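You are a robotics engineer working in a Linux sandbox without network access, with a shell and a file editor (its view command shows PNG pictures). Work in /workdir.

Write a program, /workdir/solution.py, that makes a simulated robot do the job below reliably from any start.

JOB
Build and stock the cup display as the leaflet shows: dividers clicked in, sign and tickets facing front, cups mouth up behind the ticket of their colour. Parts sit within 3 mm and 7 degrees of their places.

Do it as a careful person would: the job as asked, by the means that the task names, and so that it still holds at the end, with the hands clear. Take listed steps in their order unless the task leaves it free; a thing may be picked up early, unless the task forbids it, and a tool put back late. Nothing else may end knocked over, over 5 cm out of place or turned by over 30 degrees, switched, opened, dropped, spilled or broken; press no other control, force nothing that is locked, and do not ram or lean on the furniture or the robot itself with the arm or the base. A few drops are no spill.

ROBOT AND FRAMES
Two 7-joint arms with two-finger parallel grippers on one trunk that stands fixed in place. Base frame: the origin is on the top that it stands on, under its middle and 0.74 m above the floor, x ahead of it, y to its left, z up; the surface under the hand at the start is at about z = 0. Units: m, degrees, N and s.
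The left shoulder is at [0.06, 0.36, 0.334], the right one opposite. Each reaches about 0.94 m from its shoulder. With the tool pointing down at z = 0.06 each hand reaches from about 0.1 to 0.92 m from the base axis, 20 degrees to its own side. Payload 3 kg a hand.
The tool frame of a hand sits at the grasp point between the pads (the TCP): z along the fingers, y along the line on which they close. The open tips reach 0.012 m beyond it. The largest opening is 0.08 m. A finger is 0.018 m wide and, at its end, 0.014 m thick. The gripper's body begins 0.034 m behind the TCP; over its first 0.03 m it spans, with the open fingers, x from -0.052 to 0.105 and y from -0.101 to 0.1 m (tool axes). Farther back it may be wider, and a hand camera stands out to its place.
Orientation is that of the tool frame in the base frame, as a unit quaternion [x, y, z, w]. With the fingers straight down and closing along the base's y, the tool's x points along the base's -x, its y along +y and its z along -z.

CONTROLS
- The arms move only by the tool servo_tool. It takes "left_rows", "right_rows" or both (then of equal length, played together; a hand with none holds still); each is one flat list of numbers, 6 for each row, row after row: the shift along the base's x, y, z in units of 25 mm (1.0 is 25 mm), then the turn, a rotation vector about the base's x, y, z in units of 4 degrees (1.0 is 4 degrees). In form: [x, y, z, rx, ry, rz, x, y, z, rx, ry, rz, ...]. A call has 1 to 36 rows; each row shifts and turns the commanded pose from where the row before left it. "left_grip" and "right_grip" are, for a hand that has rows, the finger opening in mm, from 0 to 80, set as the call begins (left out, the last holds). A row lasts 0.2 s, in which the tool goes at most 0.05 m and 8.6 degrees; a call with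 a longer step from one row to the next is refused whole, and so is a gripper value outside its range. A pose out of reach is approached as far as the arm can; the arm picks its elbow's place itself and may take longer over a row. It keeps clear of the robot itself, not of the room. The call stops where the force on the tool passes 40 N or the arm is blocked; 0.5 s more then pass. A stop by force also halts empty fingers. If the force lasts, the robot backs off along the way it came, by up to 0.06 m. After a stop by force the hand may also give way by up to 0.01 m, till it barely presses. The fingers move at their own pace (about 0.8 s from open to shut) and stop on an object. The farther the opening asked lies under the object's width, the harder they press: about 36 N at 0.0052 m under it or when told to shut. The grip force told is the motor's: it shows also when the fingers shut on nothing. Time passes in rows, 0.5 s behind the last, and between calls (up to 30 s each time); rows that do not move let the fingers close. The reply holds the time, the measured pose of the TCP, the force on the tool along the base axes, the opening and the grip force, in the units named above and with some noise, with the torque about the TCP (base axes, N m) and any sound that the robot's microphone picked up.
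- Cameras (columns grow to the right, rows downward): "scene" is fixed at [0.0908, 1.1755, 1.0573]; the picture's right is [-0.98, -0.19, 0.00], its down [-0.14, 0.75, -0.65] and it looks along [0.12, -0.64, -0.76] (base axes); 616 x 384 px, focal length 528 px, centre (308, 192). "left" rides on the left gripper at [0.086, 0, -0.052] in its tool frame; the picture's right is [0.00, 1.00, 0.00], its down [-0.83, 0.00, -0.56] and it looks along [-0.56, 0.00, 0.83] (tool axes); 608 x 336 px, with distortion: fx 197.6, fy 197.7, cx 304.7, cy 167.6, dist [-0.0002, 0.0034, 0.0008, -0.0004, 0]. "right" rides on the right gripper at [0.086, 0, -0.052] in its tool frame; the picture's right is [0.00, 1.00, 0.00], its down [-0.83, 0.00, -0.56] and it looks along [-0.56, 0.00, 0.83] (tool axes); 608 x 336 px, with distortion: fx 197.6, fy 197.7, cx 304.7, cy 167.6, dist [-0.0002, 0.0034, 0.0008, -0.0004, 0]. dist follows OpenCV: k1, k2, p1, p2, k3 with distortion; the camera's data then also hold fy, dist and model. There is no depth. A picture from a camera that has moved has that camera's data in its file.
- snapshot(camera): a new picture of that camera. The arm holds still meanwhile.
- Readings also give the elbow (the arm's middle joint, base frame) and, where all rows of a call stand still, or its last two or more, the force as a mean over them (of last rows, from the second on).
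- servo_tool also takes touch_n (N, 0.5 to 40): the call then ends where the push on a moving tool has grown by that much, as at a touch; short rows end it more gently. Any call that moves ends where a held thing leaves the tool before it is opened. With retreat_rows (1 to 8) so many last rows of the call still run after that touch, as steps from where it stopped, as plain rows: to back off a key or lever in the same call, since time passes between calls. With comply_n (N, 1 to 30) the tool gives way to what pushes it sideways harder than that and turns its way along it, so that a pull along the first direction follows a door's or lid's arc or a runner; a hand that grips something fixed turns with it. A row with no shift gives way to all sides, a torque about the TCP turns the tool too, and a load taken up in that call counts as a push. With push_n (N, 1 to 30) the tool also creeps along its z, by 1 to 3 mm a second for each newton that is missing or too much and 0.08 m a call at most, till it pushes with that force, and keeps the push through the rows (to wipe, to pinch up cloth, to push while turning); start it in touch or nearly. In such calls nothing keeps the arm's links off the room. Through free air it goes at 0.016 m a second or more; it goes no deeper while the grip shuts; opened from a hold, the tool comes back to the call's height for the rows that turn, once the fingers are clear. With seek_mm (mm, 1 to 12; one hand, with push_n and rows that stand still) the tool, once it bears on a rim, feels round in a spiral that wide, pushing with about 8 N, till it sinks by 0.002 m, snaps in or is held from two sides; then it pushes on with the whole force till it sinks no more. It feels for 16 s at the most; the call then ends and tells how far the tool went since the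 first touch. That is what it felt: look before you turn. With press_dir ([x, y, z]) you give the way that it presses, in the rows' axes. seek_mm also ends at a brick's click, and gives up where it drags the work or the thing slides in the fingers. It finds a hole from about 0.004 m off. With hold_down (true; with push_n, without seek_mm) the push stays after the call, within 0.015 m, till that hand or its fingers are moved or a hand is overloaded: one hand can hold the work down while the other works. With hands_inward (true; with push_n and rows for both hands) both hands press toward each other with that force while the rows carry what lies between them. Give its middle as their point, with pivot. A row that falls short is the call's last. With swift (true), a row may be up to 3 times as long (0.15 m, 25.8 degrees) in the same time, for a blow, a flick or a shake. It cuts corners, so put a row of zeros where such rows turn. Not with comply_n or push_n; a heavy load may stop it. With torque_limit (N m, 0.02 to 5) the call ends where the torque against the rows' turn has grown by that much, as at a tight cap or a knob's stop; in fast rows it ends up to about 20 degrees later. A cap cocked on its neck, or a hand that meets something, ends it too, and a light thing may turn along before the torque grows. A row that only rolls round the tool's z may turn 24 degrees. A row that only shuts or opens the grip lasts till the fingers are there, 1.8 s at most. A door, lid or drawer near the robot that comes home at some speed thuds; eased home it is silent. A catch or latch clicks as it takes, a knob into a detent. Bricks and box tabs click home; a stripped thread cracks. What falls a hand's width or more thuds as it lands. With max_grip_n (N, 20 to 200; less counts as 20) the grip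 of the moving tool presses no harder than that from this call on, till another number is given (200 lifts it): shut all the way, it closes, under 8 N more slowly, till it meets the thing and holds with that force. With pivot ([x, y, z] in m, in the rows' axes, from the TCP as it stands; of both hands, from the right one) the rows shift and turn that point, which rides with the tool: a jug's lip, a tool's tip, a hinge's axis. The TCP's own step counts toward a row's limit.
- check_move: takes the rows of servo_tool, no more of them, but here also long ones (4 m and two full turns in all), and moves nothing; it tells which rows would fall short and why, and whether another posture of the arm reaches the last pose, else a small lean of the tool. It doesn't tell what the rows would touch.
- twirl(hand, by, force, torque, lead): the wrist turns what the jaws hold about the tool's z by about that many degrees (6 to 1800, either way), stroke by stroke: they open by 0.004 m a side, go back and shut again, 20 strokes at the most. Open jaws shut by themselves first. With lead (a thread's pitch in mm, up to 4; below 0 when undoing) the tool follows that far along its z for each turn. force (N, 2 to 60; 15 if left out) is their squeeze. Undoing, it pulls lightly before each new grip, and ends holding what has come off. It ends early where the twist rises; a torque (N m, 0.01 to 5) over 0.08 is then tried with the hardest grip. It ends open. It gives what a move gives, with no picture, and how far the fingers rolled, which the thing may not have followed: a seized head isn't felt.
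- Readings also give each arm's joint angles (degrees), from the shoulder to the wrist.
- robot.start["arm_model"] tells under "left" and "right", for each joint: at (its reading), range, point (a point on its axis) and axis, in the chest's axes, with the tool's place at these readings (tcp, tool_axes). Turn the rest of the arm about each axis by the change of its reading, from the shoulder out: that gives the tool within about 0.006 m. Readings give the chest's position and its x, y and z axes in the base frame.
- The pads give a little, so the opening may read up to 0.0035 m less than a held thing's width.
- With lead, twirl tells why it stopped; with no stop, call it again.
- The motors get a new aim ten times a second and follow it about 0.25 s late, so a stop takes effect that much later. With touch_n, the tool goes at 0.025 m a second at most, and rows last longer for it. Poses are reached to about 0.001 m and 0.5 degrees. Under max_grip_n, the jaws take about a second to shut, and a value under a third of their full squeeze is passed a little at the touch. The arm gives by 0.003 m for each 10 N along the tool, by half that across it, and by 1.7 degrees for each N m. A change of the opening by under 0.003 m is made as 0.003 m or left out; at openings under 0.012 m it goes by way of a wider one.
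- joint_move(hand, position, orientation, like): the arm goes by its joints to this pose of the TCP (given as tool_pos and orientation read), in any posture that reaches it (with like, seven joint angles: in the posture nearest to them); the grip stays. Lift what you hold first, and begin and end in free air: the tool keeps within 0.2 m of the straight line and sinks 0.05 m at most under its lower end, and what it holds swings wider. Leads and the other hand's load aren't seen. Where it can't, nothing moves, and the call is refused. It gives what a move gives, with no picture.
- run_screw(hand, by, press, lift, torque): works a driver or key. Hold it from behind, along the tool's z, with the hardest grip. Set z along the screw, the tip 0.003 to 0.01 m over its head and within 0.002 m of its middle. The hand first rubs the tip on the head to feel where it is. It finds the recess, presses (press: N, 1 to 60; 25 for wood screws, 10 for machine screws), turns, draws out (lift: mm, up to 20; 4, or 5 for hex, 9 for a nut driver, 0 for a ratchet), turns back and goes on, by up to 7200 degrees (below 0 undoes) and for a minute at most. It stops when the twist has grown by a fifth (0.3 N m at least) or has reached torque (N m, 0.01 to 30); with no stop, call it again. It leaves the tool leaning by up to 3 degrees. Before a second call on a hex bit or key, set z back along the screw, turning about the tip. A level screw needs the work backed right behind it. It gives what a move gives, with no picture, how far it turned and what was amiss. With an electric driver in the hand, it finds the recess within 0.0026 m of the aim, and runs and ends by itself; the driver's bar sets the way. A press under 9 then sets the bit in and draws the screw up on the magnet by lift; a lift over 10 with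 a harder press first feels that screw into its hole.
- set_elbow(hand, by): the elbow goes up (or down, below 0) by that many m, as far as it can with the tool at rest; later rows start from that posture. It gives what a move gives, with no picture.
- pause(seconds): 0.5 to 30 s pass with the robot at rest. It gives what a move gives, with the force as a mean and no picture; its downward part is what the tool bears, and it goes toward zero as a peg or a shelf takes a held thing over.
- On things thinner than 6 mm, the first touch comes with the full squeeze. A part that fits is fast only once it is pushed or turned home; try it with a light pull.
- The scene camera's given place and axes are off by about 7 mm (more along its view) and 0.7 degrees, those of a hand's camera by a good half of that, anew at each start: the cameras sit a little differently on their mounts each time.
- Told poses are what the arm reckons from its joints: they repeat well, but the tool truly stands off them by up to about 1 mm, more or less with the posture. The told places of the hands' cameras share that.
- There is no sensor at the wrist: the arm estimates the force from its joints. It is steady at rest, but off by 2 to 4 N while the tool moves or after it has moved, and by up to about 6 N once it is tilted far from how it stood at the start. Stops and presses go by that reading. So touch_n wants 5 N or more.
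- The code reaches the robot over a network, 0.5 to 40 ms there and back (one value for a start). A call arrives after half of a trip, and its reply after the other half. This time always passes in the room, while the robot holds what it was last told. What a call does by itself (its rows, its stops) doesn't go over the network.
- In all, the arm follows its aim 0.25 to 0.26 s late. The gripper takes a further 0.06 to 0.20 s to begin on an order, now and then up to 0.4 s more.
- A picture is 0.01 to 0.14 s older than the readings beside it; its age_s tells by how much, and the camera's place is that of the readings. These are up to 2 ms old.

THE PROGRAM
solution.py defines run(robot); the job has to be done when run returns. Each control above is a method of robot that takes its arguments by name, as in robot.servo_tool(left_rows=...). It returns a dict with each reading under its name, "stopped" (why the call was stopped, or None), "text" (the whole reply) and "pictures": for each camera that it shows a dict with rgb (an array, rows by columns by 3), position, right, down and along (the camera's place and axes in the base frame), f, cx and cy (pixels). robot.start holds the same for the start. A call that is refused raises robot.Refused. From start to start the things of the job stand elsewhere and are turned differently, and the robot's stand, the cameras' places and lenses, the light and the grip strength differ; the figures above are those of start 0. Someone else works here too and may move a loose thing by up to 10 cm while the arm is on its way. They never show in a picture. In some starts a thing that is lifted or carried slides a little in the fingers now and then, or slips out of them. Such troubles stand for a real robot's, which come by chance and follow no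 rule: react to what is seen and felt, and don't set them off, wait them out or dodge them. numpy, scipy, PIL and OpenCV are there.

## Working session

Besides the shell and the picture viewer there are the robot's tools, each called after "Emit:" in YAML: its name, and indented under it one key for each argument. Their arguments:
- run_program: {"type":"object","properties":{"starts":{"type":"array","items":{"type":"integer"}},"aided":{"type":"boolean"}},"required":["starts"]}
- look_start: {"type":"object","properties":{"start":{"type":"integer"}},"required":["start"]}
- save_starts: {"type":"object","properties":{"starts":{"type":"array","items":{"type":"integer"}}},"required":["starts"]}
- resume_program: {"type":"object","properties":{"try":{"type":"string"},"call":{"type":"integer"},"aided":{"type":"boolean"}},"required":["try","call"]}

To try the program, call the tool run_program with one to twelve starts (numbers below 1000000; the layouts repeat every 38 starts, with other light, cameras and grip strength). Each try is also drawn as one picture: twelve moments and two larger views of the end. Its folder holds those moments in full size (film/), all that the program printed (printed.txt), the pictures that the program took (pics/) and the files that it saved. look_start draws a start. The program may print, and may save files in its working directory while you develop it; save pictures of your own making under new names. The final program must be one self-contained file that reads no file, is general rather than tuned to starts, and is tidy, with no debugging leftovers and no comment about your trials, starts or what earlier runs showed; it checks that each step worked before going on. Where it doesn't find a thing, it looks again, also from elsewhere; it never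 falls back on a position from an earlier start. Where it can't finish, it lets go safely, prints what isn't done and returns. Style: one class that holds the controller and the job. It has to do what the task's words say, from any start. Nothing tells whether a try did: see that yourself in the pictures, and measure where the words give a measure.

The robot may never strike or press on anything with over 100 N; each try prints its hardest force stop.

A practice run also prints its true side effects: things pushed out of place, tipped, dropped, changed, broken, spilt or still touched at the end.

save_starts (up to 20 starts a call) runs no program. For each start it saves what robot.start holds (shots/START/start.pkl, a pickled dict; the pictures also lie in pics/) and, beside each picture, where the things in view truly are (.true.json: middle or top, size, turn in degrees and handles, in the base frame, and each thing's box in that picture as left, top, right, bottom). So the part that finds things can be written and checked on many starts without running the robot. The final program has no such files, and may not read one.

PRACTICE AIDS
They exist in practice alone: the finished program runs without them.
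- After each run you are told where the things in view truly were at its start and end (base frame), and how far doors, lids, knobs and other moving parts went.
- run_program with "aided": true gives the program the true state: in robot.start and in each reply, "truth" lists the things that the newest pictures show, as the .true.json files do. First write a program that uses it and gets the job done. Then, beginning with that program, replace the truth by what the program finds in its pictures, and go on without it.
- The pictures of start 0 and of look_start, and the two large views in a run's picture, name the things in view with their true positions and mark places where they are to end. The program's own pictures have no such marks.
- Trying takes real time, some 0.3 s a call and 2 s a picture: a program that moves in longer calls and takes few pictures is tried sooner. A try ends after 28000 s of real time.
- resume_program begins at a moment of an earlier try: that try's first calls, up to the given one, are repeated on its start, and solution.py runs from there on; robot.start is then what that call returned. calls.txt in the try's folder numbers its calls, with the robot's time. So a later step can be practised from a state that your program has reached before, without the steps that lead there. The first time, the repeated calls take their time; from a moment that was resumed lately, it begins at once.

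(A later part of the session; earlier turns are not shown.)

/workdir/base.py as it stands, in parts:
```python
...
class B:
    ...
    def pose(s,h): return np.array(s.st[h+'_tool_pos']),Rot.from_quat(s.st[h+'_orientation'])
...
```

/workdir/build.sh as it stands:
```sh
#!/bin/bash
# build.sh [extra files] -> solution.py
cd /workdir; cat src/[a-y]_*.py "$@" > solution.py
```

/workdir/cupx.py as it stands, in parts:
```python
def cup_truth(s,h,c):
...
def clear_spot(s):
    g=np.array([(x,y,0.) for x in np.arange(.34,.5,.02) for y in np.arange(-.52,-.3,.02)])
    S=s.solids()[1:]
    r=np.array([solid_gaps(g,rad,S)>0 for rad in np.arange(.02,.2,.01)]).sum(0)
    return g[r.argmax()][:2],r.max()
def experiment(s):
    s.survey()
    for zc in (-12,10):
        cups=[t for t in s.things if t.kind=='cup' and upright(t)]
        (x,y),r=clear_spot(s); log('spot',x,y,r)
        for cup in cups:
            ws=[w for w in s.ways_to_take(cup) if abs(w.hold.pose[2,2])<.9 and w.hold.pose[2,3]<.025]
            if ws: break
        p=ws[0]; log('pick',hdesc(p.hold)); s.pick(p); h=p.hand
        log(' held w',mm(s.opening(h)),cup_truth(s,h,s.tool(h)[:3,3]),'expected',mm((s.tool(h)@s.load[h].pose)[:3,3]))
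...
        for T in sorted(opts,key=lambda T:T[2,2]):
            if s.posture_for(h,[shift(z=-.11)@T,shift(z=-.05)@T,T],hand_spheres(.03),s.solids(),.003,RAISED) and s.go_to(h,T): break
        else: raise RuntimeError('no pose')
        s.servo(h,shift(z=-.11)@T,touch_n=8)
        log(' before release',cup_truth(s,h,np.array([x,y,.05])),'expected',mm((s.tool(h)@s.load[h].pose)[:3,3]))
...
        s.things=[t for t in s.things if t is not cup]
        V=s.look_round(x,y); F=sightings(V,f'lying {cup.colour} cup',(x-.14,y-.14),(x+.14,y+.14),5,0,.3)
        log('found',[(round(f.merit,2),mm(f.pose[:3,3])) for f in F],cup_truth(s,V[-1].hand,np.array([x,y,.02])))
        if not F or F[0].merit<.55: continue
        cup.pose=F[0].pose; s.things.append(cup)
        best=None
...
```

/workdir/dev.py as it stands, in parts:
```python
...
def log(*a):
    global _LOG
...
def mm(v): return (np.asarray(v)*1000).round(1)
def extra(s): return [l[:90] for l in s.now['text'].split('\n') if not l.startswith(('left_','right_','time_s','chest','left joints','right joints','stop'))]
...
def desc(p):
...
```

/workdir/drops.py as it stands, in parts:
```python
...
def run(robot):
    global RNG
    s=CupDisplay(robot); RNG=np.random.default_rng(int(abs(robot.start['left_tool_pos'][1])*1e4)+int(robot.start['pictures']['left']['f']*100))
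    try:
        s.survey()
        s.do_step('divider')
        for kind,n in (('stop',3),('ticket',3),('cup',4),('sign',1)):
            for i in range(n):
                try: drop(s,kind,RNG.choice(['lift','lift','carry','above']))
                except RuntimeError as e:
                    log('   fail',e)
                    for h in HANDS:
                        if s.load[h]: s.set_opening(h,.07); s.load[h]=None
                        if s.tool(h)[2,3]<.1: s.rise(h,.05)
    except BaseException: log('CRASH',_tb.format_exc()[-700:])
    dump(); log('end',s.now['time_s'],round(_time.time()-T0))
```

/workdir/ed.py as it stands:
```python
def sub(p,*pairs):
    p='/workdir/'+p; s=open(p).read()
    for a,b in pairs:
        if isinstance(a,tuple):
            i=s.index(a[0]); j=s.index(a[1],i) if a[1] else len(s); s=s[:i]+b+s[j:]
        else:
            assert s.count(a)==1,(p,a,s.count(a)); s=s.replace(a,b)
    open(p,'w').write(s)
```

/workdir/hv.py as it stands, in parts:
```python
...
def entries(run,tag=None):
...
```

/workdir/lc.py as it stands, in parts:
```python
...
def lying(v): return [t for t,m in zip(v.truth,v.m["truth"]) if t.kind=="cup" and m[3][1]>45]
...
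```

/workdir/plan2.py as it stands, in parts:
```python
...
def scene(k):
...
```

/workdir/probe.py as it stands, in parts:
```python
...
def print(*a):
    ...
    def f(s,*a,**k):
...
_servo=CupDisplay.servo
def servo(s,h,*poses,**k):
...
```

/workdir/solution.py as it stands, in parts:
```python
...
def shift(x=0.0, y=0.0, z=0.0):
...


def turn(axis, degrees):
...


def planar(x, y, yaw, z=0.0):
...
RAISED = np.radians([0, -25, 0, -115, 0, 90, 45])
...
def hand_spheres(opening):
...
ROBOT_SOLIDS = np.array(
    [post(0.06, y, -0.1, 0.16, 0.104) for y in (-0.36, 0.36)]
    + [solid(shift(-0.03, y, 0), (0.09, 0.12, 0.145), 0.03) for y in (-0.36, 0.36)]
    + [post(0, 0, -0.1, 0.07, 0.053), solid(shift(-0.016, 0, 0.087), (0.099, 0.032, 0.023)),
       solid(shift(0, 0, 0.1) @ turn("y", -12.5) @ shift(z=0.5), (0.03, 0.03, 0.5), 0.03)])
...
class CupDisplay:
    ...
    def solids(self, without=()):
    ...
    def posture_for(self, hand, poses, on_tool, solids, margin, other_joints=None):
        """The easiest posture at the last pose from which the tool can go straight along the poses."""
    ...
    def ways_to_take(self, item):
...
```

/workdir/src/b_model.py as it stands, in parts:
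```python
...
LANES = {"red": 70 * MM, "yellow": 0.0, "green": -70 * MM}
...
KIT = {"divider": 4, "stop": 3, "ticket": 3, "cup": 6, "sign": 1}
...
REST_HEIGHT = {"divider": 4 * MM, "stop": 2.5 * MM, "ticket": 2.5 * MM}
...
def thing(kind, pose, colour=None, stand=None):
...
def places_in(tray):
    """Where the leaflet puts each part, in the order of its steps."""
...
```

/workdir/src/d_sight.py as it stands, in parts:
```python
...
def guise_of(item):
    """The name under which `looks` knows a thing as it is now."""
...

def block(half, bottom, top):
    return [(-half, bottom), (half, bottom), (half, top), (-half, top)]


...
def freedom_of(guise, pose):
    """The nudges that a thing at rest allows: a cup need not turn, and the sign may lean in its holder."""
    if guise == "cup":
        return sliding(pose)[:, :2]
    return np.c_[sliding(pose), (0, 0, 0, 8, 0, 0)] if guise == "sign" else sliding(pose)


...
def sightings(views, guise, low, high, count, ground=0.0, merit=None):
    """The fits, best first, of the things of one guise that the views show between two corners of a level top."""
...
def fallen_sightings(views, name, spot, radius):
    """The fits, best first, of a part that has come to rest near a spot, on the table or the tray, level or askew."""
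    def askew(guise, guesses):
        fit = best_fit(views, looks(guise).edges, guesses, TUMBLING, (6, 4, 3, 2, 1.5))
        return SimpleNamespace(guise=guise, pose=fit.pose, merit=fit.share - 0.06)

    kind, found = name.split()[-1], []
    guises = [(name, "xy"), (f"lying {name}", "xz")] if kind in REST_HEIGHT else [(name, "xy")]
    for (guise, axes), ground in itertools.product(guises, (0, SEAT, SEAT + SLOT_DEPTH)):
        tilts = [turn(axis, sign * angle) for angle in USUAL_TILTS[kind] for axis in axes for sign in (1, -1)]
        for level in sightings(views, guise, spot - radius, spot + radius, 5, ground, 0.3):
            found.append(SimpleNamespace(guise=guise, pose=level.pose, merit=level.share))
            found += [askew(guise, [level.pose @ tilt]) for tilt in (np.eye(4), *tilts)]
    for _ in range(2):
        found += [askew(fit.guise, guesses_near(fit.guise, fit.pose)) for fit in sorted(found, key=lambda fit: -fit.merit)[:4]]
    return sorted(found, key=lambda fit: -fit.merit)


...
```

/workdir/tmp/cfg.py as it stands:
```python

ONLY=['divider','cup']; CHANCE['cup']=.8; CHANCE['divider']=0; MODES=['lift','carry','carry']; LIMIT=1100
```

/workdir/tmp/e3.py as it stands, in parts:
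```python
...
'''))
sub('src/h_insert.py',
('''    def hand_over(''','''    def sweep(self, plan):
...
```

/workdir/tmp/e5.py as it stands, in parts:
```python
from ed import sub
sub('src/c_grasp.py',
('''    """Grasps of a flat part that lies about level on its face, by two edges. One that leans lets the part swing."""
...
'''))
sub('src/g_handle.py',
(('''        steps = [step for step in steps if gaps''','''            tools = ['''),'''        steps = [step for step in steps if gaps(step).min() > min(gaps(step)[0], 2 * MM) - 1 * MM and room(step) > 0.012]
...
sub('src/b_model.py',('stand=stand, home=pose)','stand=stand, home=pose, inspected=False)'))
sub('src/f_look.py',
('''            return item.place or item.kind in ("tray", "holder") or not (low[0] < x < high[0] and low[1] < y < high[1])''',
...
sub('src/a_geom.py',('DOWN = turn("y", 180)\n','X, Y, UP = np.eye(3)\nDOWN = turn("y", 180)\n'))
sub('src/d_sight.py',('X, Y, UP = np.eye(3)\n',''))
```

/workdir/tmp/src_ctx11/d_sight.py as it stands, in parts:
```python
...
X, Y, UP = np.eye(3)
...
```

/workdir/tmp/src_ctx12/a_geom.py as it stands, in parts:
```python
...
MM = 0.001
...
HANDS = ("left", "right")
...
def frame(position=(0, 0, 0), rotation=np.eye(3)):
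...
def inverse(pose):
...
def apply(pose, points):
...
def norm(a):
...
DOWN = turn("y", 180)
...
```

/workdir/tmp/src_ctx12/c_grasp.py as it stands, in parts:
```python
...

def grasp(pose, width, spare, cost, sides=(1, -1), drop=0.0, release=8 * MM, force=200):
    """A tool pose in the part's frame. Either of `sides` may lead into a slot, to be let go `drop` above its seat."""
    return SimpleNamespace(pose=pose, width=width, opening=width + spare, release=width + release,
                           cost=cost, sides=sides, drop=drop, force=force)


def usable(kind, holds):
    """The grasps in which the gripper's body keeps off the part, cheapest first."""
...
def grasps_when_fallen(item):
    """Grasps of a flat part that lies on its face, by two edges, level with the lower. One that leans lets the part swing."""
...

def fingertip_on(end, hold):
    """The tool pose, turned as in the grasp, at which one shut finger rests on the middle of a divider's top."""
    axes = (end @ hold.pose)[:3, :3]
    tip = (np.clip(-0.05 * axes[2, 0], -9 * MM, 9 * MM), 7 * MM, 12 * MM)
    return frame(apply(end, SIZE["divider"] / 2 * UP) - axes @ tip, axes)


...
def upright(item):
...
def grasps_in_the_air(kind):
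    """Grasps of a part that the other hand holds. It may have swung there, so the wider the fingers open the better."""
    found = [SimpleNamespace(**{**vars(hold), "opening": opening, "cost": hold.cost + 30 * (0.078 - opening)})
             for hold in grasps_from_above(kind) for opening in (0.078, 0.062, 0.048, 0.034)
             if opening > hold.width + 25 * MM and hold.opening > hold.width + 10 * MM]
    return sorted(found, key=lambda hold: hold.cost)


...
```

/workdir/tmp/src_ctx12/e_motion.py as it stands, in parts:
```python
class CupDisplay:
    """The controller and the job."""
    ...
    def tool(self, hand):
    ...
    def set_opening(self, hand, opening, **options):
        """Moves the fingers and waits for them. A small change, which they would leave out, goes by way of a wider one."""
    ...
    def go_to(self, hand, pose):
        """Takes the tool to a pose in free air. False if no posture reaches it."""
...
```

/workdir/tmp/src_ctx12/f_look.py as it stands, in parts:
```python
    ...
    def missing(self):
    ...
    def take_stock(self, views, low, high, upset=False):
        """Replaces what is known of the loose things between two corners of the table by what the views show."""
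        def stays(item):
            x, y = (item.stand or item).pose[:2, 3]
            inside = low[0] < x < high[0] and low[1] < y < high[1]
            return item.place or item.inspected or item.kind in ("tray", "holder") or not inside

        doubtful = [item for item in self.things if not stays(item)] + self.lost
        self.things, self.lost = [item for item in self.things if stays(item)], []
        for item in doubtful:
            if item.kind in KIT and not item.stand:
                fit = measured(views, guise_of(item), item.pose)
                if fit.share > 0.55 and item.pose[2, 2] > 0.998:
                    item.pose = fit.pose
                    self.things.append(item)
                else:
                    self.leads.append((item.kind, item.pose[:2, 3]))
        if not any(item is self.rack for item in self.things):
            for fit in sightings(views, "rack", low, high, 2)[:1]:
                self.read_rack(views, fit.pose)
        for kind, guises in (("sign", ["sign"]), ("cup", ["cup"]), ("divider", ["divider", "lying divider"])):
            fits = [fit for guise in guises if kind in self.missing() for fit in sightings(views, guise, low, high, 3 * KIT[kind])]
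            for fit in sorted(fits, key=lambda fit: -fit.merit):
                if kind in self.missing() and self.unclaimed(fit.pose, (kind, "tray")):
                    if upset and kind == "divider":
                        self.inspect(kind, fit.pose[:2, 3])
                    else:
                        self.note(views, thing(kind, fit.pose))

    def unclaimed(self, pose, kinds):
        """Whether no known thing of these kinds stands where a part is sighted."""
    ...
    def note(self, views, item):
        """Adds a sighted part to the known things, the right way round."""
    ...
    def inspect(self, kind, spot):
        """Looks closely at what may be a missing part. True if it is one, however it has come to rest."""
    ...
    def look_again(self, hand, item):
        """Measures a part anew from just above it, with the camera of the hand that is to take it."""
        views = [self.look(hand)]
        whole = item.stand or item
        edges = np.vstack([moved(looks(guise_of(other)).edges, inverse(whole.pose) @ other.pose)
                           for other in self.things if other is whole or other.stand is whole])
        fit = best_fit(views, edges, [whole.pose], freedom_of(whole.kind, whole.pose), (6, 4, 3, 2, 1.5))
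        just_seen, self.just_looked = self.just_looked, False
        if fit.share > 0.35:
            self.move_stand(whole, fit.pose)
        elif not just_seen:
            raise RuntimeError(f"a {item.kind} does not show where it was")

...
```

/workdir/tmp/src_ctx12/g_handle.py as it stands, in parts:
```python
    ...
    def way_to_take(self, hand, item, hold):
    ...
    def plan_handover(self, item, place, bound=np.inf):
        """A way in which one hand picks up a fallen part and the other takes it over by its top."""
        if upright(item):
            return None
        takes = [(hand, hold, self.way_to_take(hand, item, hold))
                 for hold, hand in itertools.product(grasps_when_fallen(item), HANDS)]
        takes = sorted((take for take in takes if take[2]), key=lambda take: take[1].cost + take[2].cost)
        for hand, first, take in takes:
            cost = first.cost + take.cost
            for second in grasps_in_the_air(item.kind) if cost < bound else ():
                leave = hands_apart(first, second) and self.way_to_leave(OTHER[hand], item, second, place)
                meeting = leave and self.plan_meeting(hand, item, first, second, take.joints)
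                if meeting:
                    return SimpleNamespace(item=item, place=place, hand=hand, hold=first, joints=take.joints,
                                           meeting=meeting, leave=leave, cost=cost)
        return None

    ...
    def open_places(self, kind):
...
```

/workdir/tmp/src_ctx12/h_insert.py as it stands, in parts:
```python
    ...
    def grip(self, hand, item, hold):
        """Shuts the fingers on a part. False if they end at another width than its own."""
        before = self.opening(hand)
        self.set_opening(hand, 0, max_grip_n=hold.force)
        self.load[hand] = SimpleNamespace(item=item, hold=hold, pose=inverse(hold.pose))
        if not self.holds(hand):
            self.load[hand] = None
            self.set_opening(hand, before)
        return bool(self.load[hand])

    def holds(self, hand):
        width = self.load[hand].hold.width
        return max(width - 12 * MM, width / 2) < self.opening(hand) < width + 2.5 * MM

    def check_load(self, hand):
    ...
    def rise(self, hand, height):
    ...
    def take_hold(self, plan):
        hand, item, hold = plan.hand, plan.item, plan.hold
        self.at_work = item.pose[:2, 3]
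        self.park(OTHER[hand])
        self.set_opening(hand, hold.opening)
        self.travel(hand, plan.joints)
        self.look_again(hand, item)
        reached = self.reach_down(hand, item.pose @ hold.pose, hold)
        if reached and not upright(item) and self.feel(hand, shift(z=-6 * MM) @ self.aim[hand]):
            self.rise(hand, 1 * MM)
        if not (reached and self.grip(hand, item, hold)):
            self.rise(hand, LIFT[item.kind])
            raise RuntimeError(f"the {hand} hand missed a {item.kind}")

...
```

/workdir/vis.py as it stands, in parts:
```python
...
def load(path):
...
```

```bash
cd /workdir; python - <<'E'
from ed import sub
sub('cupx.py',("np.arange(.34,.5,.02) for y in np.arange(-.52,-.3,.02)","np.arange(.34,.47,.02) for y in np.arange(.05,.62,.02)"),
("S=s.solids()[1:]","S=s.solids()[1:]+list(ROBOT_SOLIDS)"),
("if abs(w.hold.pose[2,2])<.9 and","if w.hand=='left' and abs(w.hold.pose[2,2])<.9 and"),
("[shift(z=-.11)@T,shift(z=-.05)@T,T]","[shift(z=-.085)@T,shift(z=-.04)@T,T]"),("s.servo(h,shift(z=-.11)@T,touch_n=8)","s.servo(h,shift(z=-.085)@T,touch_n=8)"))
E
./build.sh dev.py probe.py cupx.py; sed -n 1,30p plan2.py | cut -c1-200; python - <<'E'
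from plan2 import *
import solution as S
s=scene(14); (x,y),r=S.clear_spot(s); print(x,y,r)
for cup in [t for t in s.things if t.kind=='cup']:
    ws=[w for w in s.ways_to_take(cup) if w.hand=='left' and abs(w.hold.pose[2,2])<.9 and w.hold.pose[2,3]<.025]
    if ws: break
p=ws[0]; h='left'
opts=[planar(x,y,yaw,.15)@turn('y',80)@turn('z',a)@p.hold.pose for yaw in range(0,360,30) for a in range(0,360,30)]
print(sum(bool(s.posture_for(h,[shift(z=-.085)@T,shift(z=-.04)@T,T],hand_spheres(.03),s.solids(),.003,RAISED)) for T in opts))
E
```

```text
"plan2.py <layouts> [-v] [kind]: plans from the surveyed things of earlier runs"
import sys,json,time,glob,re; sys.path.insert(0,'/workdir')
from solution import *
import solution as S, mock
def surveyed(k):
    for f in sorted(glob.glob('/workdir/runs/0[3-9]*/meta.json'))[::-1]:
        if int(re.search(r'start(\d+)',f).group(1))%38==k:
            for m in json.load(open(f)):
                if isinstance(m,dict) and len(m.get('things',[]))>=20 and not any(t[3] for t in m['things']): return m['things']
def scene(k):
    s=CupDisplay(mock.Mock(S,k)); s.things=[thing(a,np.array(p),c) for a,c,p,_ in surveyed(k)]
    s.tray=s.things[0]; s.rack=next(t for t in s.things if t.kind=='rack')
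    for t in s.things:
        if t.kind in('stop','ticket'): t.stand=s.rack
    s.fixtures=[TABLE,*WALLS,solid(shift(.615,s.tray.pose[1,3]+.1,.133)@turn('y',35.6)@shift(.05),(.06,.22,.17))]
    s.places=places_in(s.tray.pose); s.park('left'); s.park('right'); return s
def plan_next(s,kind):
    p=next(filter(None,s.plans(kind)),None)
    if not p or not p.hold: raise RuntimeError
    return p
def play(s,kind,verbose=False):
    o=[]
    while any(t.kind==kind and not t.place for t in s.things) and len(o)<14:
        d=kind in('stop','ticket') and s.plan_drag(s.rack)
        if d: o.append('DRAG'); s.move_stand(s.rack,frame(d.step)@s.rack.pose)
        try: p=plan_next(s,kind)
        except RuntimeError as e: o.append('FAIL'); s.things=[t for t in s.things if t.kind!=kind or t.place]; break
        if verbose: print(desc(p))
        p.item.pose=p.leave.end; p.item.stand=None
        if any(p.place is q for q in s.places): p.place.item=p.item; p.item.place=p.place; o.append(('H' if p.meeting else '')+('e' if p.leave.hold.drop else '')+'%.1f'%p.cost)
```

```bash
cd /workdir; cat log.txt | tail -3
```

```text
SAY 0.34 0.6100000000000001 13
SAY 35
```

Emit:
run_program:
  starts: [14]
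  aided: true

```text
start 14: the program ran to its end; ended at 140 s after 104 calls; force stops 0; side effects: none; picture: runs/058_start14/film.png
truly, at the start (base frame, m): front stop middle [0.192, -0.055, 0.03], turned -97.0 degrees; red price ticket middle [0.136, -0.117, 0.023], turned -97.0 degrees; small red cup middle [0.35, -0.14, 0.03], turned -90.0 degrees; small red cup middle [0.452, -0.254, 0.03], turned -106.0 degrees; front stop middle [0.184, -0.123, 0.03], turned -97.0 degrees; yellow price ticket middle [0.128, -0.184, 0.023], turned -97.0 degrees; small yellow cup middle [0.335, -0.25, 0.03], turned -92.0 degrees; small yellow cup middle [0.475, -0.035, 0.03], turned 148.0 degrees; front stop middle [0.176, -0.19, 0.03], turned -97.0 degrees; green price ticket middle [0.145, -0.049, 0.023], turned -97.0 degrees; small green cup middle [0.35, -0.052, 0.03], turned -40.0 degrees; small green cup middle [0.45, -0.157, 0.03], turned -68.0 degrees; header sign middle [0.512, 0.379, 0.08], turned -80.0 degrees; lane divider middle [0.277, 0.311, 0.023], turned -106.0 degrees; lane divider middle [0.317, 0.377, 0.023], turned -89.0 degrees; lane divider middle [0.31, 0.418, 0.023], turned -85.0 degrees
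truly, at the end (base frame, m): front stop middle [0.192, -0.055, 0.03], turned -97.0 degrees; red price ticket middle [0.136, -0.117, 0.023], turned -97.0 degrees; small red cup middle [0.35, -0.14, 0.03], turned -90.0 degrees; small red cup middle [0.452, -0.254, 0.03], turned -106.0 degrees; front stop middle [0.184, -0.123, 0.03], turned -97.0 degrees; yellow price ticket middle [0.128, -0.184, 0.023], turned -97.0 degrees; small yellow cup middle [0.335, -0.25, 0.03], turned -92.0 degrees; small yellow cup middle [0.475, -0.035, 0.03], turned 148.0 degrees; front stop middle [0.176, -0.19, 0.03], turned -97.0 degrees; green price ticket middle [0.145, -0.049, 0.023], turned -97.0 degrees; small green cup middle [0.441, 0.596, 0.025], turned -68.0 degrees; small green cup middle [0.45, -0.157, 0.03], turned -68.0 degrees; header sign middle [0.512, 0.379, 0.08], turned -80.0 degrees; lane divider middle [0.277, 0.311, 0.023], turned -106.0 degrees; lane divider middle [0.317, 0.377, 0.023], turned -89.0 degrees; lane divider middle [0.31, 0.418, 0.023], turned -85.0 degrees
```

```bash
cd /workdir; cut -c1-170 runs/058_start14/log.txt
```

```text
SURVEY tray [302.  129.9] -0.02 missing [] maxerr 0.9 unmatched 1 fixtures 103 lying 0 87s 96r
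spot 0.34 0.6100000000000001 13
pick w3 lean31 at[-6,25,22] op13
  seen cup [0.4,-0.1,0.0] y0 t0 share 0.97
 held w 4.3 ([348.0, -52.0, 110.0], (-43.0, 0)) expected [349.7 -51.4 110.3]
CRASH Traceback (most recent call last):
  File "solution.py", line 2196, in run
    try: experiment(s)
         ~~~~~~~~~~^^^
  File "solution.py", line 2170, in experiment
    log(' before release',cup_truth(s,h,np.array([x,y,.05])),'expected',mm((s.tool(h)@s.load[h].pose)[:3,3]))
                                                                                      ^^^^^^^^^^^^^^
AttributeError: 'NoneType' object has no attribute 'pose'
```

```bash
cd /workdir; tail -12 runs/058_start14/calls.txt | cut -c1-260
```

```text
93 119.9 s servo_tool
94 121.4 s servo_tool
95 122.3 s servo_tool
96 123.0 s servo_tool
97 123.1 s snapshot
98 127.2 s joint_move
99 129.7 s joint_move
100 133.7 s joint_move
101 135.7 s joint_move
102 139.6 s servo_tool
103 140.2 s servo_tool
104 140.3 s snapshot
```

View /workdir/runs/058_start14/film.png

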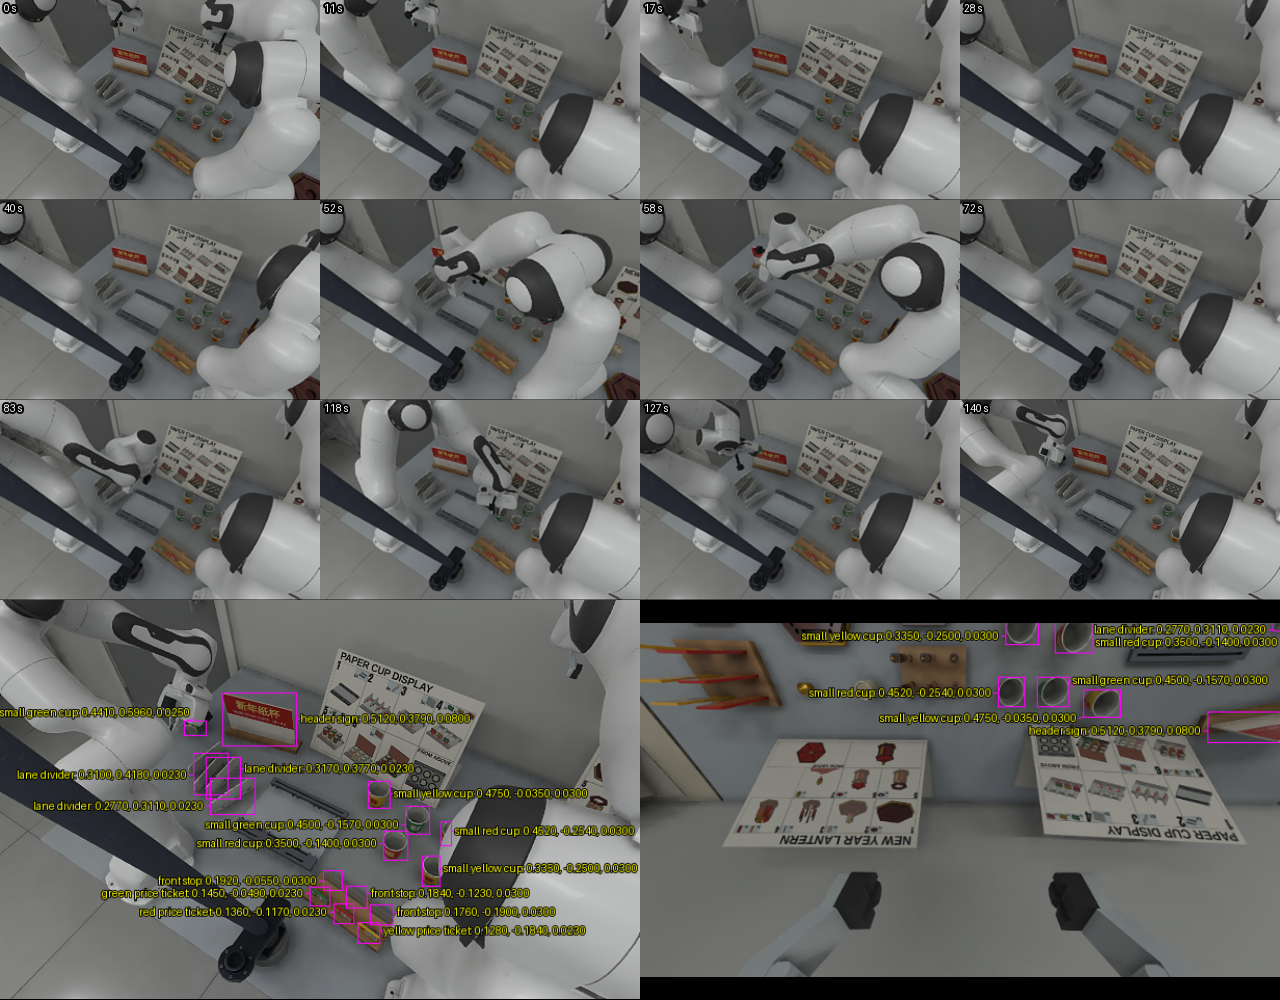

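```bash
cd /workdir; python - <<'E'
from ed import sub
sub('cupx.py',("""        s.servo(h,shift(z=-.085)@T,touch_n=8)
        log(' before release',cup_truth(s,h,np.array([x,y,.05])),'expected',mm((s.tool(h)@s.load[h].pose)[:3,3]))
        s.set_opening(h,.03); s.load[h]=None; s.servo(h,frame(.05*(T@inverse(p.hold.pose))[:3,2])@s.aim[h]); s.rise(h,.12)
""","""        if s.load[h]:
            s.servo(h,shift(z=-.085)@T,touch_n=8)
            log(' before release',cup_truth(s,h,np.array([x,y,.05])),'expected',mm((s.tool(h)@s.load[h].pose)[:3,3]))
            s.set_opening(h,.03); s.load[h]=None; s.servo(h,frame(.05*(T@inverse(p.hold.pose))[:3,2])@s.aim[h]); s.rise(h,.12)
        else: log('LOST'); x,y=s.at_work
"""))
E
./build.sh dev.py probe.py cupx.py; python -c "import solution"
```

```text
(no output)
```

Emit:
run_program:
  starts: [52]
  aided: true

```text
start 52: the program ran to its end; ended at 285 s after 228 calls; force stops 0; side effects: none; picture: runs/059_start52/film.png
truly, at the start (base frame, m): front stop middle [0.192, -0.055, 0.03], turned -97.0 degrees; red price ticket middle [0.136, -0.117, 0.023], turned -97.0 degrees; small red cup middle [0.35, -0.14, 0.03], turned -90.0 degrees; small red cup middle [0.452, -0.254, 0.03], turned -106.0 degrees; front stop middle [0.184, -0.123, 0.03], turned -97.0 degrees; yellow price ticket middle [0.128, -0.184, 0.023], turned -97.0 degrees; small yellow cup middle [0.335, -0.25, 0.03], turned -92.0 degrees; small yellow cup middle [0.475, -0.035, 0.03], turned 148.0 degrees; front stop middle [0.176, -0.19, 0.03], turned -97.0 degrees; green price ticket middle [0.145, -0.049, 0.023], turned -97.0 degrees; small green cup middle [0.35, -0.052, 0.03], turned -40.0 degrees; small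 green cup middle [0.45, -0.157, 0.03], turned -68.0 degrees; header sign middle [0.512, 0.379, 0.08], turned -80.0 degrees; lane divider middle [0.277, 0.311, 0.023], turned -106.0 degrees; lane divider middle [0.317, 0.377, 0.023], turned -89.0 degrees; lane divider middle [0.31, 0.418, 0.023], turned -85.0 degrees
truly, at the end (base frame, m): front stop middle [0.192, -0.055, 0.03], turned -97.0 degrees; red price ticket middle [0.136, -0.117, 0.023], turned -97.0 degrees; small red cup middle [0.326, 0.61, 0.024], turned -77.0 degrees; small red cup middle [0.452, -0.254, 0.03], turned -106.0 degrees; front stop middle [0.184, -0.123, 0.03], turned -97.0 degrees; yellow price ticket middle [0.128, -0.184, 0.023], turned -97.0 degrees; small yellow cup middle [0.335, -0.25, 0.03], turned -92.0 degrees; small yellow cup middle [0.475, -0.035, 0.03], turned 148.0 degrees; front stop middle [0.176, -0.19, 0.03], turned -97.0 degrees; green price ticket middle [0.145, -0.049, 0.023], turned -97.0 degrees; small green cup middle [0.429, 0.603, 0.03], turned 78.0 degrees; small green cup middle [0.45, -0.157, 0.03], turned -68.0 degrees; header sign middle [0.512, 0.379, 0.08], turned -80.0 degrees; lane divider middle [0.277, 0.311, 0.023], turned -106.0 degrees; lane divider middle [0.317, 0.377, 0.023], turned -89.0 degrees; lane divider middle [0.31, 0.418, 0.023], turned -85.0 degrees
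```

```bash
cd /workdir; cut -c1-170 runs/059_start52/log.txt
```

```text
SURVEY tray [302.2 129.9] 0.03 missing [] maxerr 1.1 unmatched 1 fixtures 95 lying 0 87s 123r
spot 0.34 0.6100000000000001 13
pick w3 lean31 at[-6,25,22] op13
  seen cup [0.3,-0.1,0.0] y0 t0 share 0.87
 held w 4.3 ([348.0, -139.0, 110.0], (-95.0, 1)) expected [ 349.9 -139.4  110.2]
 before release ([339.0, 611.0, 63.0], (-67.0, 79)) expected [339.8 609.6  64.8]
found [(np.float64(0.9), array([325.9, 610.2,  24.3])), (np.float64(0.37), array([305.6, 597. ,  24.3])), (np.float64(0.35), array([338.4, 585. ,  24.3])), (np.float64(0.
 again 0.8846347876587495 [325.7 609.5  24.3] ([326.0, 610.0, 24.0], (-77.0, 83))
  zc -12 d -2 (49.19, np.float64(48.8), 0.1, []) ([325.0, 610.0, 24.0], (-77.0, 83))
  zc -12 d 0 (47.19, np.float64(47.2), 1.1, []) ([325.0, 610.0, 44.0], (-76.0, 83))
  zc -12 d 1 (46.19, np.float64(46.6), 1.1, []) ([325.0, 609.0, 44.0], (-76.0, 83))
  ! l [336.9 613.4  24.5] e [0. 0. 0.] [0. 0. 0.] F [0 0 0] w 39.8 stopped in row 5 (left hand): the held thing left the tool; the commanded pose is now the measured one 
  ! l [336.9 613.4  24.5] e [0. 0. 0.] [0. 0. 0.] F [0 0 0] w 39.8 stopped in row 5 (left hand): the held thing left the tool; the commanded pose is now the measured one 
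  zc -12 d 2 (45.19, np.float64(39.8), 10.0, []) ([326.0, 610.0, 41.0], (-77.0, 83))
  ! l [336.9 613.4  25. ] e [0. 0. 0.] [0. 0. 0.] F [1 0 0] w 43.9 stopped in row 6 (left hand): the held thing left the tool; the commanded pose is now the measured one 
  ! l [336.9 613.4  25. ] e [0. 0. 0.] [0. 0. 0.] F [1 0 0] w 43.9 stopped in row 6 (left hand): the held thing left the tool; the commanded pose is now the measured one 
  zc -12 d 3 (44.19, np.float64(43.9), 1.9, []) ([326.0, 610.0, 44.0], (-77.0, 83))
  zc -12 d 4 (43.19, np.float64(43.7), 1.4, []) ([326.0, 610.0, 44.0], (-77.0, 83))
  zc -12 d 5 (42.19, np.float64(42.7), 2.3, []) ([326.0, 610.0, 44.0], (-77.0, 83))
  zc -12 d 6 (41.19, np.float64(41.9), 2.1, []) ([326.0, 609.0, 44.0], (-77.0, 83))
  zc -12 d 8 (39.19, np.float64(40.3), 4.5, []) ([326.0, 610.0, 44.0], (-77.0, 83))
  zc -12 d 10 (37.19, np.float64(38.7), 5.7, []) ([327.0, 610.0, 44.0], (-77.0, 83))
spot 0.46000000000000013 0.6100000000000001 9
pick w3 lean31 at[-6,25,22] op13
  seen cup [0.4,-0.8,0.0] y0 t0 share 0.89
 held w 4.3 ([348.0, -51.0, 110.0], (-44.0, 0)) expected [349.3 -51.1 109.7]
 before release ([460.0, 609.0, 63.0], (93.0, 80)) expected [459.6 610.3  64.9]
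found [] ([429.0, 603.0, 30.0], (78.0, 0))
```

```bash
cd /workdir; python - <<'E'
from ed import sub
sub('src/c_grasp.py',
('drop=0.0, release=8 * MM, force=200):','drop=0.0, release=8 * MM, force=200, shut=0.0):'),
('cost=cost, sides=sides, drop=drop, force=force)','cost=cost, sides=sides, drop=drop, force=force, shut=shut)'),
('''def fingertip_on(''','''def grasps_when_tipped(cup):
    """Grasps round the body of a cup that lies on its side. Shut fingers would crush it, so they only squeeze it a little."""
    heading, found = np.degrees(np.arctan2(cup.pose[1, 2], cup.pose[0, 2])), []
    for along, above, lean, spare, flip in itertools.product((-6, -17, 6), (2, 8), (0, 15, -15), (16, 8), (0, 180)):
        width = (50.4 + 0.27 * along) * MM
        x, y, z = apply(cup.pose, along * MM * UP)
        tool = planar(x, y, heading, z) @ turn("y", lean) @ shift(z=above * MM) @ turn("z", flip) @ DOWN
        cost = abs(along + 6) / 20 + 0.5 * (above > 2) + abs(lean) / 30 + 0.5 * (spare < 16)
        found.append(grasp(inverse(cup.pose) @ tool, width, spare * MM, cost, force=20, shut=width - 6 * MM))
    return usable("cup", found)


def fingertip_on('''),
('''    found = [SimpleNamespace(**{**vars(hold), "opening": opening, "cost": hold.cost + 30 * (0.078 - opening)})
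             for hold in grasps_from_above(kind) for opening in (0.078, 0.062, 0.048, 0.034)
             if opening > hold.width + 25 * MM and hold.opening > hold.width + 10 * MM]
''','''    openings = (0.024,) if kind == "cup" else (0.078, 0.062, 0.048, 0.034)
    found = [SimpleNamespace(**{**vars(hold), "opening": opening, "cost": hold.cost + 30 * (0.078 - opening)})
             for hold in grasps_from_above(kind) for opening in openings
             if opening > hold.width + 20 * MM and hold.opening > hold.width + 9.5 * MM]
'''))
sub('src/g_handle.py',
('''        takes = [(hand, hold, self.way_to_take(hand, item, hold))
                 for hold, hand in itertools.product(grasps_when_fallen(item), HANDS)]
''','''        holds = grasps_when_tipped(item) if item.kind == "cup" else grasps_when_fallen(item)
        takes = [(hand, hold, self.way_to_take(hand, item, hold)) for hold, hand in itertools.product(holds, HANDS)]
'''))
sub('src/h_insert.py',
('self.set_opening(hand, 0, max_grip_n=hold.force)','self.set_opening(hand, hold.shut, max_grip_n=hold.force)'),
('''        width = self.load[hand].hold.width
        return max(width - 12 * MM, width / 2) < self.opening(hand) < width + 2.5 * MM
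''','''        hold = self.load[hand].hold
        if hold.shut:
            return self.now[f"{hand}_grasp_force"] > 0.6
        return max(hold.width - 12 * MM, hold.width / 2) < self.opening(hand) < hold.width + 2.5 * MM
'''),
('if reached and not upright(item) and self.feel','if reached and not (upright(item) or hold.shut) and self.feel'),
('"""Shuts the fingers on a part. False if they end at another width than its own."""','"""Shuts the fingers on a part. False if they do not meet it."""'))
sub('src/d_sight.py',
('''"""The nudges that a thing at rest allows: a cup need not turn, and the sign may lean in its holder."""''','''"""The nudges that a thing at rest allows: an upright cup need not turn, and the sign may lean in its holder."""'''),
('''    kind, found = name.split()[-1], []
    guises = [(name, "xy"), (f"lying {name}", "xz")] if kind in REST_HEIGHT else [(name, "xy")]
''','''    kind, found = name.split()[-1], []
    guises = [(name, "xy")] + [(guise, "y" if kind == "cup" else "xz") for guise in lying_guises(name)]
'''),
('''def block(half''','''def lying_guises(name):
    return {"sign": [], "cup": [f"lying {colour} cup" for colour in LANES]}.get(name, [f"lying {name}"])


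def block(half'''))
sub('src/f_look.py',
('''        for kind, guises in (("sign", ["sign"]), ("cup", ["cup"]), ("divider", ["divider", "lying divider"])):
            fits = [fit for guise in guises if kind in self.missing() for fit in sightings(views, guise, low, high, 3 * KIT[kind])]
            for fit in sorted(fits, key=lambda fit: -fit.merit):
                if kind in self.missing() and self.unclaimed(fit.pose, (kind, "tray")):
                    if upset and kind == "divider":
                        self.inspect(kind, fit.pose[:2, 3])
                    else:
                        self.note(views, thing(kind, fit.pose))
''','''        for kind in ("sign", "cup", "divider"):
            guises = [kind, *lying_guises(kind)] if kind in self.missing() else []
            fits = [fit for guise in guises for fit in sightings(views, guise, low, high, 3 * KIT[kind])]
            for fit in sorted(fits, key=lambda fit: -fit.merit):
                item = thing(kind, fit.pose)
                if kind in self.missing() and self.unclaimed(fit.pose, (kind, "tray")):
                    if upset and (kind == "divider" or not upright(item)):
                        self.inspect(kind, fit.pose[:2, 3])
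                    else:
                        self.note(views, item)
'''),
('freedom_of(whole.kind, whole.pose), (6','freedom_of(guise_of(whole), whole.pose), (6'))
E
grep -n "spare\b" src/c_grasp.py | head -20; ./build.sh dev.py; cat > lc3.py <<'E'
from lc import *
import time, mock
from plan2 import scene
for r in R:
    V=entries(r,['recover']); k=int(r.split('start')[1]); seen=set()
    for i in range(0,len(V)-2,3):
        W=V[i:i+3]
        for t in lying(W[1]):
            c=t.pose[:3,3]; key=(t.colour,sum(bool(x.place) for x in W[1].things))
            if key in seen or max(norm(v.pose[:2,3]-c[:2]) for v in W)>.28 or not all(any(norm(u.pose[:3,3]-c)<.002 for u in lying(v)) for v in W): continue
            seen.add(key)
            s=scene(k); s.things=W[1].things; s.tray=s.things[0]; s.places=places_in(s.tray.pose)
            for x in s.things:
                if x.place:
                    x.place=min(s.places,key=lambda p:norm(p.pose[:3,3]-x.pose[:3,3])); x.place.item=x
            t0=time.time(); F=[f for f in fallen_sightings(W,'cup',c[:2]+.01,.1) if s.unclaimed(f.pose,KIT)]; f=F[0]; dt=time.time()-t0
            it=thing('cup',f.pose); s.note(W,it)
            place=next((p for p in s.open_places('cup') if p.colour==it.colour),None); t0=time.time(); s.known={}
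            p=place and s.plan_handover(it,place)
            print(r,i,key,f.guise,'%.2f'%f.merit,mm(f.pose[:3,3]-c),it.colour,'%.1fs'%dt,desc(p),'%.1fs'%(time.time()-t0))
E
python lc3.py
```

```text
5:def grasp(pose, width, spare, cost, sides=(1, -1), drop=0.0, release=8 * MM, force=200, shut=0.0):
7:    return SimpleNamespace(pose=pose, width=width, opening=width + spare, release=width + release,
32:    for lean, offset, side, depth, spare, flip in itertools.product(
36:            cost = abs(lean) / 40 + 0.6 * offsets.index(offset) + 0.8 * (depth < depths[0]) + 0.5 * (spare < 16)
37:            found.append(grasp(pose @ DOWN, thickness, spare * MM, cost, (side,) if offsets[0] else (1, -1)))
39:        for lean, offset, above, spare, flip in itertools.product(
42:            cost = 0.4 + abs(lean) / 40 + abs(offset) / 8 + 0.5 * (above > 0) + 0.2 * (spare < 12)
43:            found.append(grasp(pose @ DOWN, length, spare * MM, cost, drop=6 * MM, release=3 * MM, force=30))
53:    for (axis, spot), lean, spare, flip in itertools.product(ways, (0, 10, -10), (14, 7), (0, 180)):
60:            found.append(grasp(inverse(item.pose) @ tool, width, spare * MM, 50 * norm(spot) + 3 * bool(lean) + (spare < 14)))
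67:    for along, above, lean, spare, flip in itertools.product((-6, -17, 6), (2, 8), (0, 15, -15), (16, 8), (0, 180)):
71:        cost = abs(along + 6) / 20 + 0.5 * (above > 2) + abs(lean) / 30 + 0.5 * (spare < 16)
72:        found.append(grasp(inverse(cup.pose) @ tool, width, spare * MM, cost, force=20, shut=width - 6 * MM))
055_start5 12 ('red', 7) lying red cup 0.73 [-0.5  0.2 -0.7] red 2.7s cup red [ 361.5 -118.8] l w49 lean82 at[-2,0,-5] op65 -> w3 lean17 at[18,18,22] op24 to [336.8 200.3] side0 c0.6 0.3s
055_start5 33 ('red', 8) lying red cup 0.75 [-0.1  0.5 -0.7] red 3.1s cup red [ 361.9 -118.5] l w49 lean82 at[-2,0,-5] op65 -> w3 lean17 at[18,18,22] op24 to [336.8 200.3] side0 c0.4 0.5s
055_start5 33 ('green', 8) lying green cup 0.74 [-1.4  0.3 -0.7] green 3.4s cup green [351.6 -22.7] l w49 lean82 at[-2,0,-5] op65 -> w3 lean17 at[18,18,22] op24 to [337.   60.3] side0 c0.5 0.2s
055_start7 24 ('yellow', 5) lying yellow cup 0.89 [-0.2 -0.3 -0.7] yellow 3.5s None 0.0s
055_start7 48 ('yellow', 6) cup 0.94 [ 40.5 -50.9   6. ] green 3.3s None 0.0s
055_start14 6 ('red', 7) lying red cup 0.76 [-1.4  0.4  0.3] red 3.1s cup red [ 412.6 -111.6] l w49 lean82 at[-2,0,-5] op65 -> w3 lean31 at[18,18,22] op24 to [337.  199.9] side0 c0.6 0.4s
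055_start14 27 ('red', 8) lying red cup 0.67 [-0.5  1.4  0.3] red 2.6s cup red [ 412.5 -110.6] l w49 lean82 at[-2,0,-5] op65 -> w3 lean31 at[18,18,22] op24 to [337.  199.9] side0 c0.6 0.5s
055_start19 3 ('yellow', 5) lying yellow cup 0.88 [-0.9  0.3  0.3] yellow 3.7s None 0.0s
055_start19 30 ('yellow', 6) lying yellow cup 0.91 [-1.2  0.4  0.3] yellow 3.4s cup yellow [419.8 -34.6] l w49 lean82 at[-2,0,-5] op65 -> w3 lean17 at[18,18,22] op24 to [336.5 130.3] side0 c0.4 0.3s
055_start19 30 ('green', 6) lying green cup 0.75 [-1.5  0.1 -0.7] green 3.4s cup green [302.5 -24.9] l w49 lean82 at[-2,0,-5] op65 -> w3 lean17 at[18,18,22] op24 to [266.5  60.3] side0 c0.7 0.2s
055_start19 54 ('yellow', 8) lying yellow cup 0.83 [-0.9  0.9  0.3] yellow 3.0s cup yellow [420.1 -34.1] l w49 lean82 at[-2,0,-5] op65 -> w3 lean17 at[18,18,22] op24 to [336.5 130.3] side0 c0.3 0.4s
055_start19 54 ('green', 8) lying green cup 0.69 [-2.4 -0.3 -0.7] green 3.3s cup green [301.6 -25.3] l w49 lean82 at[-7,0,-4] op65 -> w3 lean17 at[18,18,22] op24 to [336.5  60.3] side0 c1.2 0.1s
055_start22 6 ('red', 4) lying red cup 0.84 [-0.1  1.1 -0.7] red 3.2s None 0.0s
055_start22 30 ('red', 5) lying red cup 0.78 [ 0.2  0.4 -0.7] red 3.6s None 0.0s
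055_start22 66 ('red', 6) lying red cup 0.84 [-0.4  1.3 -0.7] red 3.1s None 0.0s
055_start22 93 ('red', 7) cup 0.95 [ 59.1 -42.8   5. ] None 3.2s None 0.0s
```

```bash
cd /workdir; python - <<'E'
from ed import sub
sub('src/c_grasp.py',
(('def grasps_when_tipped','def fingertip_on'),'''def grasps_when_tipped(cup):
    """Grasps of a cup on its side, round its body or by its ends. Shut fingers would crush it, so they squeeze only a little."""
    x, y, z = cup.pose[:3, 2]
    level, found = inverse(cup.pose) @ frame(cup.pose[:3, 3]) @ turn("z", np.degrees(np.arctan2(y, x))), []
    for along, above, lean, spare, flip in itertools.product((-6, -17, 6), (2, 8), (0, 15, -15), (16, 8), (0, 180)):
        width = (50.4 + 0.27 * along) * MM
        pose = shift(z=along * MM) @ level @ turn("y", lean) @ shift(z=above * MM) @ turn("z", flip)
        cost = abs(along + 6) / 20 + 0.5 * (above > 2) + abs(lean) / 30 + 0.5 * (spare < 16)
        found.append(grasp(pose @ DOWN, width, spare * MM, cost, force=20, shut=width - 6 * MM))
    for lean, spare, flip in itertools.product((0, 25, -25), (16, 8), (90, -90)):
        pose = level @ turn("y", -np.degrees(np.arcsin(z))) @ turn("x", lean) @ shift(z=21 * MM) @ turn("z", flip)
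        found.append(grasp(pose @ DOWN, 0.06, spare * MM, 2 + abs(lean) / 50 + 0.5 * (spare < 16), force=20, shut=0.055))
    return usable("cup", found)


'''))
E
grep -n "def fingertip_on" src/c_grasp.py; sed -n 60,82p src/c_grasp.py; ./build.sh dev.py; python lc3.py 2>&1 | grep -E "start(7|22)|start19 3 " | cut -c1-220
```

```text
79:def fingertip_on(end, hold):
            found.append(grasp(inverse(item.pose) @ tool, width, spare * MM, 50 * norm(spot) + 3 * bool(lean) + (spare < 14)))
    return usable(item.kind, found)


def grasps_when_tipped(cup):
    """Grasps of a cup on its side, round its body or by its ends. Shut fingers would crush it, so they squeeze only a little."""
    x, y, z = cup.pose[:3, 2]
    level, found = inverse(cup.pose) @ frame(cup.pose[:3, 3]) @ turn("z", np.degrees(np.arctan2(y, x))), []
    for along, above, lean, spare, flip in itertools.product((-6, -17, 6), (2, 8), (0, 15, -15), (16, 8), (0, 180)):
        width = (50.4 + 0.27 * along) * MM
        pose = shift(z=along * MM) @ level @ turn("y", lean) @ shift(z=above * MM) @ turn("z", flip)
        cost = abs(along + 6) / 20 + 0.5 * (above > 2) + abs(lean) / 30 + 0.5 * (spare < 16)
        found.append(grasp(pose @ DOWN, width, spare * MM, cost, force=20, shut=width - 6 * MM))
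    for lean, spare, flip in itertools.product((0, 25, -25), (16, 8), (90, -90)):
        pose = level @ turn("y", -np.degrees(np.arcsin(z))) @ turn("x", lean) @ shift(z=21 * MM) @ turn("z", flip)
        found.append(grasp(pose @ DOWN, 0.06, spare * MM, 2 + abs(lean) / 50 + 0.5 * (spare < 16), force=20, shut=0.055))
    return usable("cup", found)


def fingertip_on(end, hold):
    """The tool pose, turned as in the grasp, at which one shut finger rests on the middle of a divider's top."""
    axes = (end @ hold.pose)[:3, :3]
    tip = (np.clip(-0.05 * axes[2, 0], -9 * MM, 9 * MM), 7 * MM, 12 * MM)
055_start7 24 ('yellow', 5) lying yellow cup 0.89 [-0.2 -0.3 -0.7] yellow 3.6s None 0.0s
055_start7 48 ('yellow', 6) cup 0.94 [ 40.5 -50.9   6. ] green 3.4s None 0.0s
055_start19 3 ('yellow', 5) lying yellow cup 0.88 [-0.9  0.3  0.3] yellow 3.8s cup yellow [420.1 -34.7] l w60 lean90 at[-21,0,0] op76 -> w3 lean17 at[18,18,22] op24 to [266.5 130.3] side0 c2.5 0.1s
055_start22 6 ('red', 4) lying red cup 0.84 [-0.1  1.1 -0.7] red 3.2s cup red [296.9 184.1] r w60 lean90 at[-21,0,0] op76 -> w3 lean17 at[18,18,22] op24 to [266.7 399.7] side0 c2.4 0.1s
055_start22 30 ('red', 5) lying red cup 0.78 [ 0.2  0.4 -0.7] red 3.7s cup red [297.2 183.4] r w60 lean90 at[-21,0,0] op76 -> w3 lean17 at[18,18,22] op24 to [336.7 399.6] side0 c2.4 0.1s
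055_start22 66 ('red', 6) lying red cup 0.84 [-0.4  1.3 -0.7] red 3.1s cup red [296.6 184.3] r w60 lean90 at[-21,0,0] op76 -> w3 lean17 at[18,18,22] op24 to [336.7 399.6] side0 c2.4 0.1s
055_start22 93 ('red', 7) cup 0.95 [ 59.1 -42.8   5. ] None 3.3s None 0.0s
```

```bash
cd /workdir; cat > tip.py <<'E'
TIPS=[0]
_pk=CupDisplay.pick
def pick(s,p):
    _pk(s,p)
    if p.item.kind=='cup' and upright(p.item) and TIPS[0]<3 and not getattr(s,'rest',0) and not any(t.kind=='cup' and not upright(t) for t in s.things):
        x,y=p.item.pose[:2,3]; s.rest=1
        opts=[planar(x,y,yaw,.125)@turn('y',65)@turn('z',a)@p.hold.pose for yaw in range(0,360,45) for a in range(0,360,45)]
        for T in sorted(opts,key=lambda T:T[2,2]):
            if s.go_to(p.hand,T): break
        TIPS[0]+=1; PLAN['mode']='tip'
        if not s.load[p.hand]: raise RuntimeError('lost')
        L=s.load[p.hand]; log('   SLIP tip'); _servo(s,p.hand,rest=4,opening=.03); _servo(s,p.hand,s.aim[p.hand]@shift(z=-.03))
        L.hold=copy.copy(L.hold); L.hold.width=.2; s.check_load(p.hand)
    s.rest=0
CupDisplay.pick=pick
_gt=grasps_when_tipped
def grasps_when_tipped(cup):
    H=_gt(cup)
    if TIPS[0]==2:
        for h in H: h.cost+=5*(h.width<.059)
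    return H
_grip=CupDisplay.grip
def grip(s,h,item,hold):
    r=_grip(s,h,item,hold); log('   grip',h,r,mm(s.opening(h)),s.now[h+'_grasp_force'],extra(s)); return r
CupDisplay.grip=grip
E
echo "ONLY=['cup']; CHANCE['cup']=0; LIMIT=900" > tmp/cfg.py; ./build.sh dev.py probe.py slips.py tmp/cfg.py tip.py; python -c "import solution"
```

```text
(no output)
```

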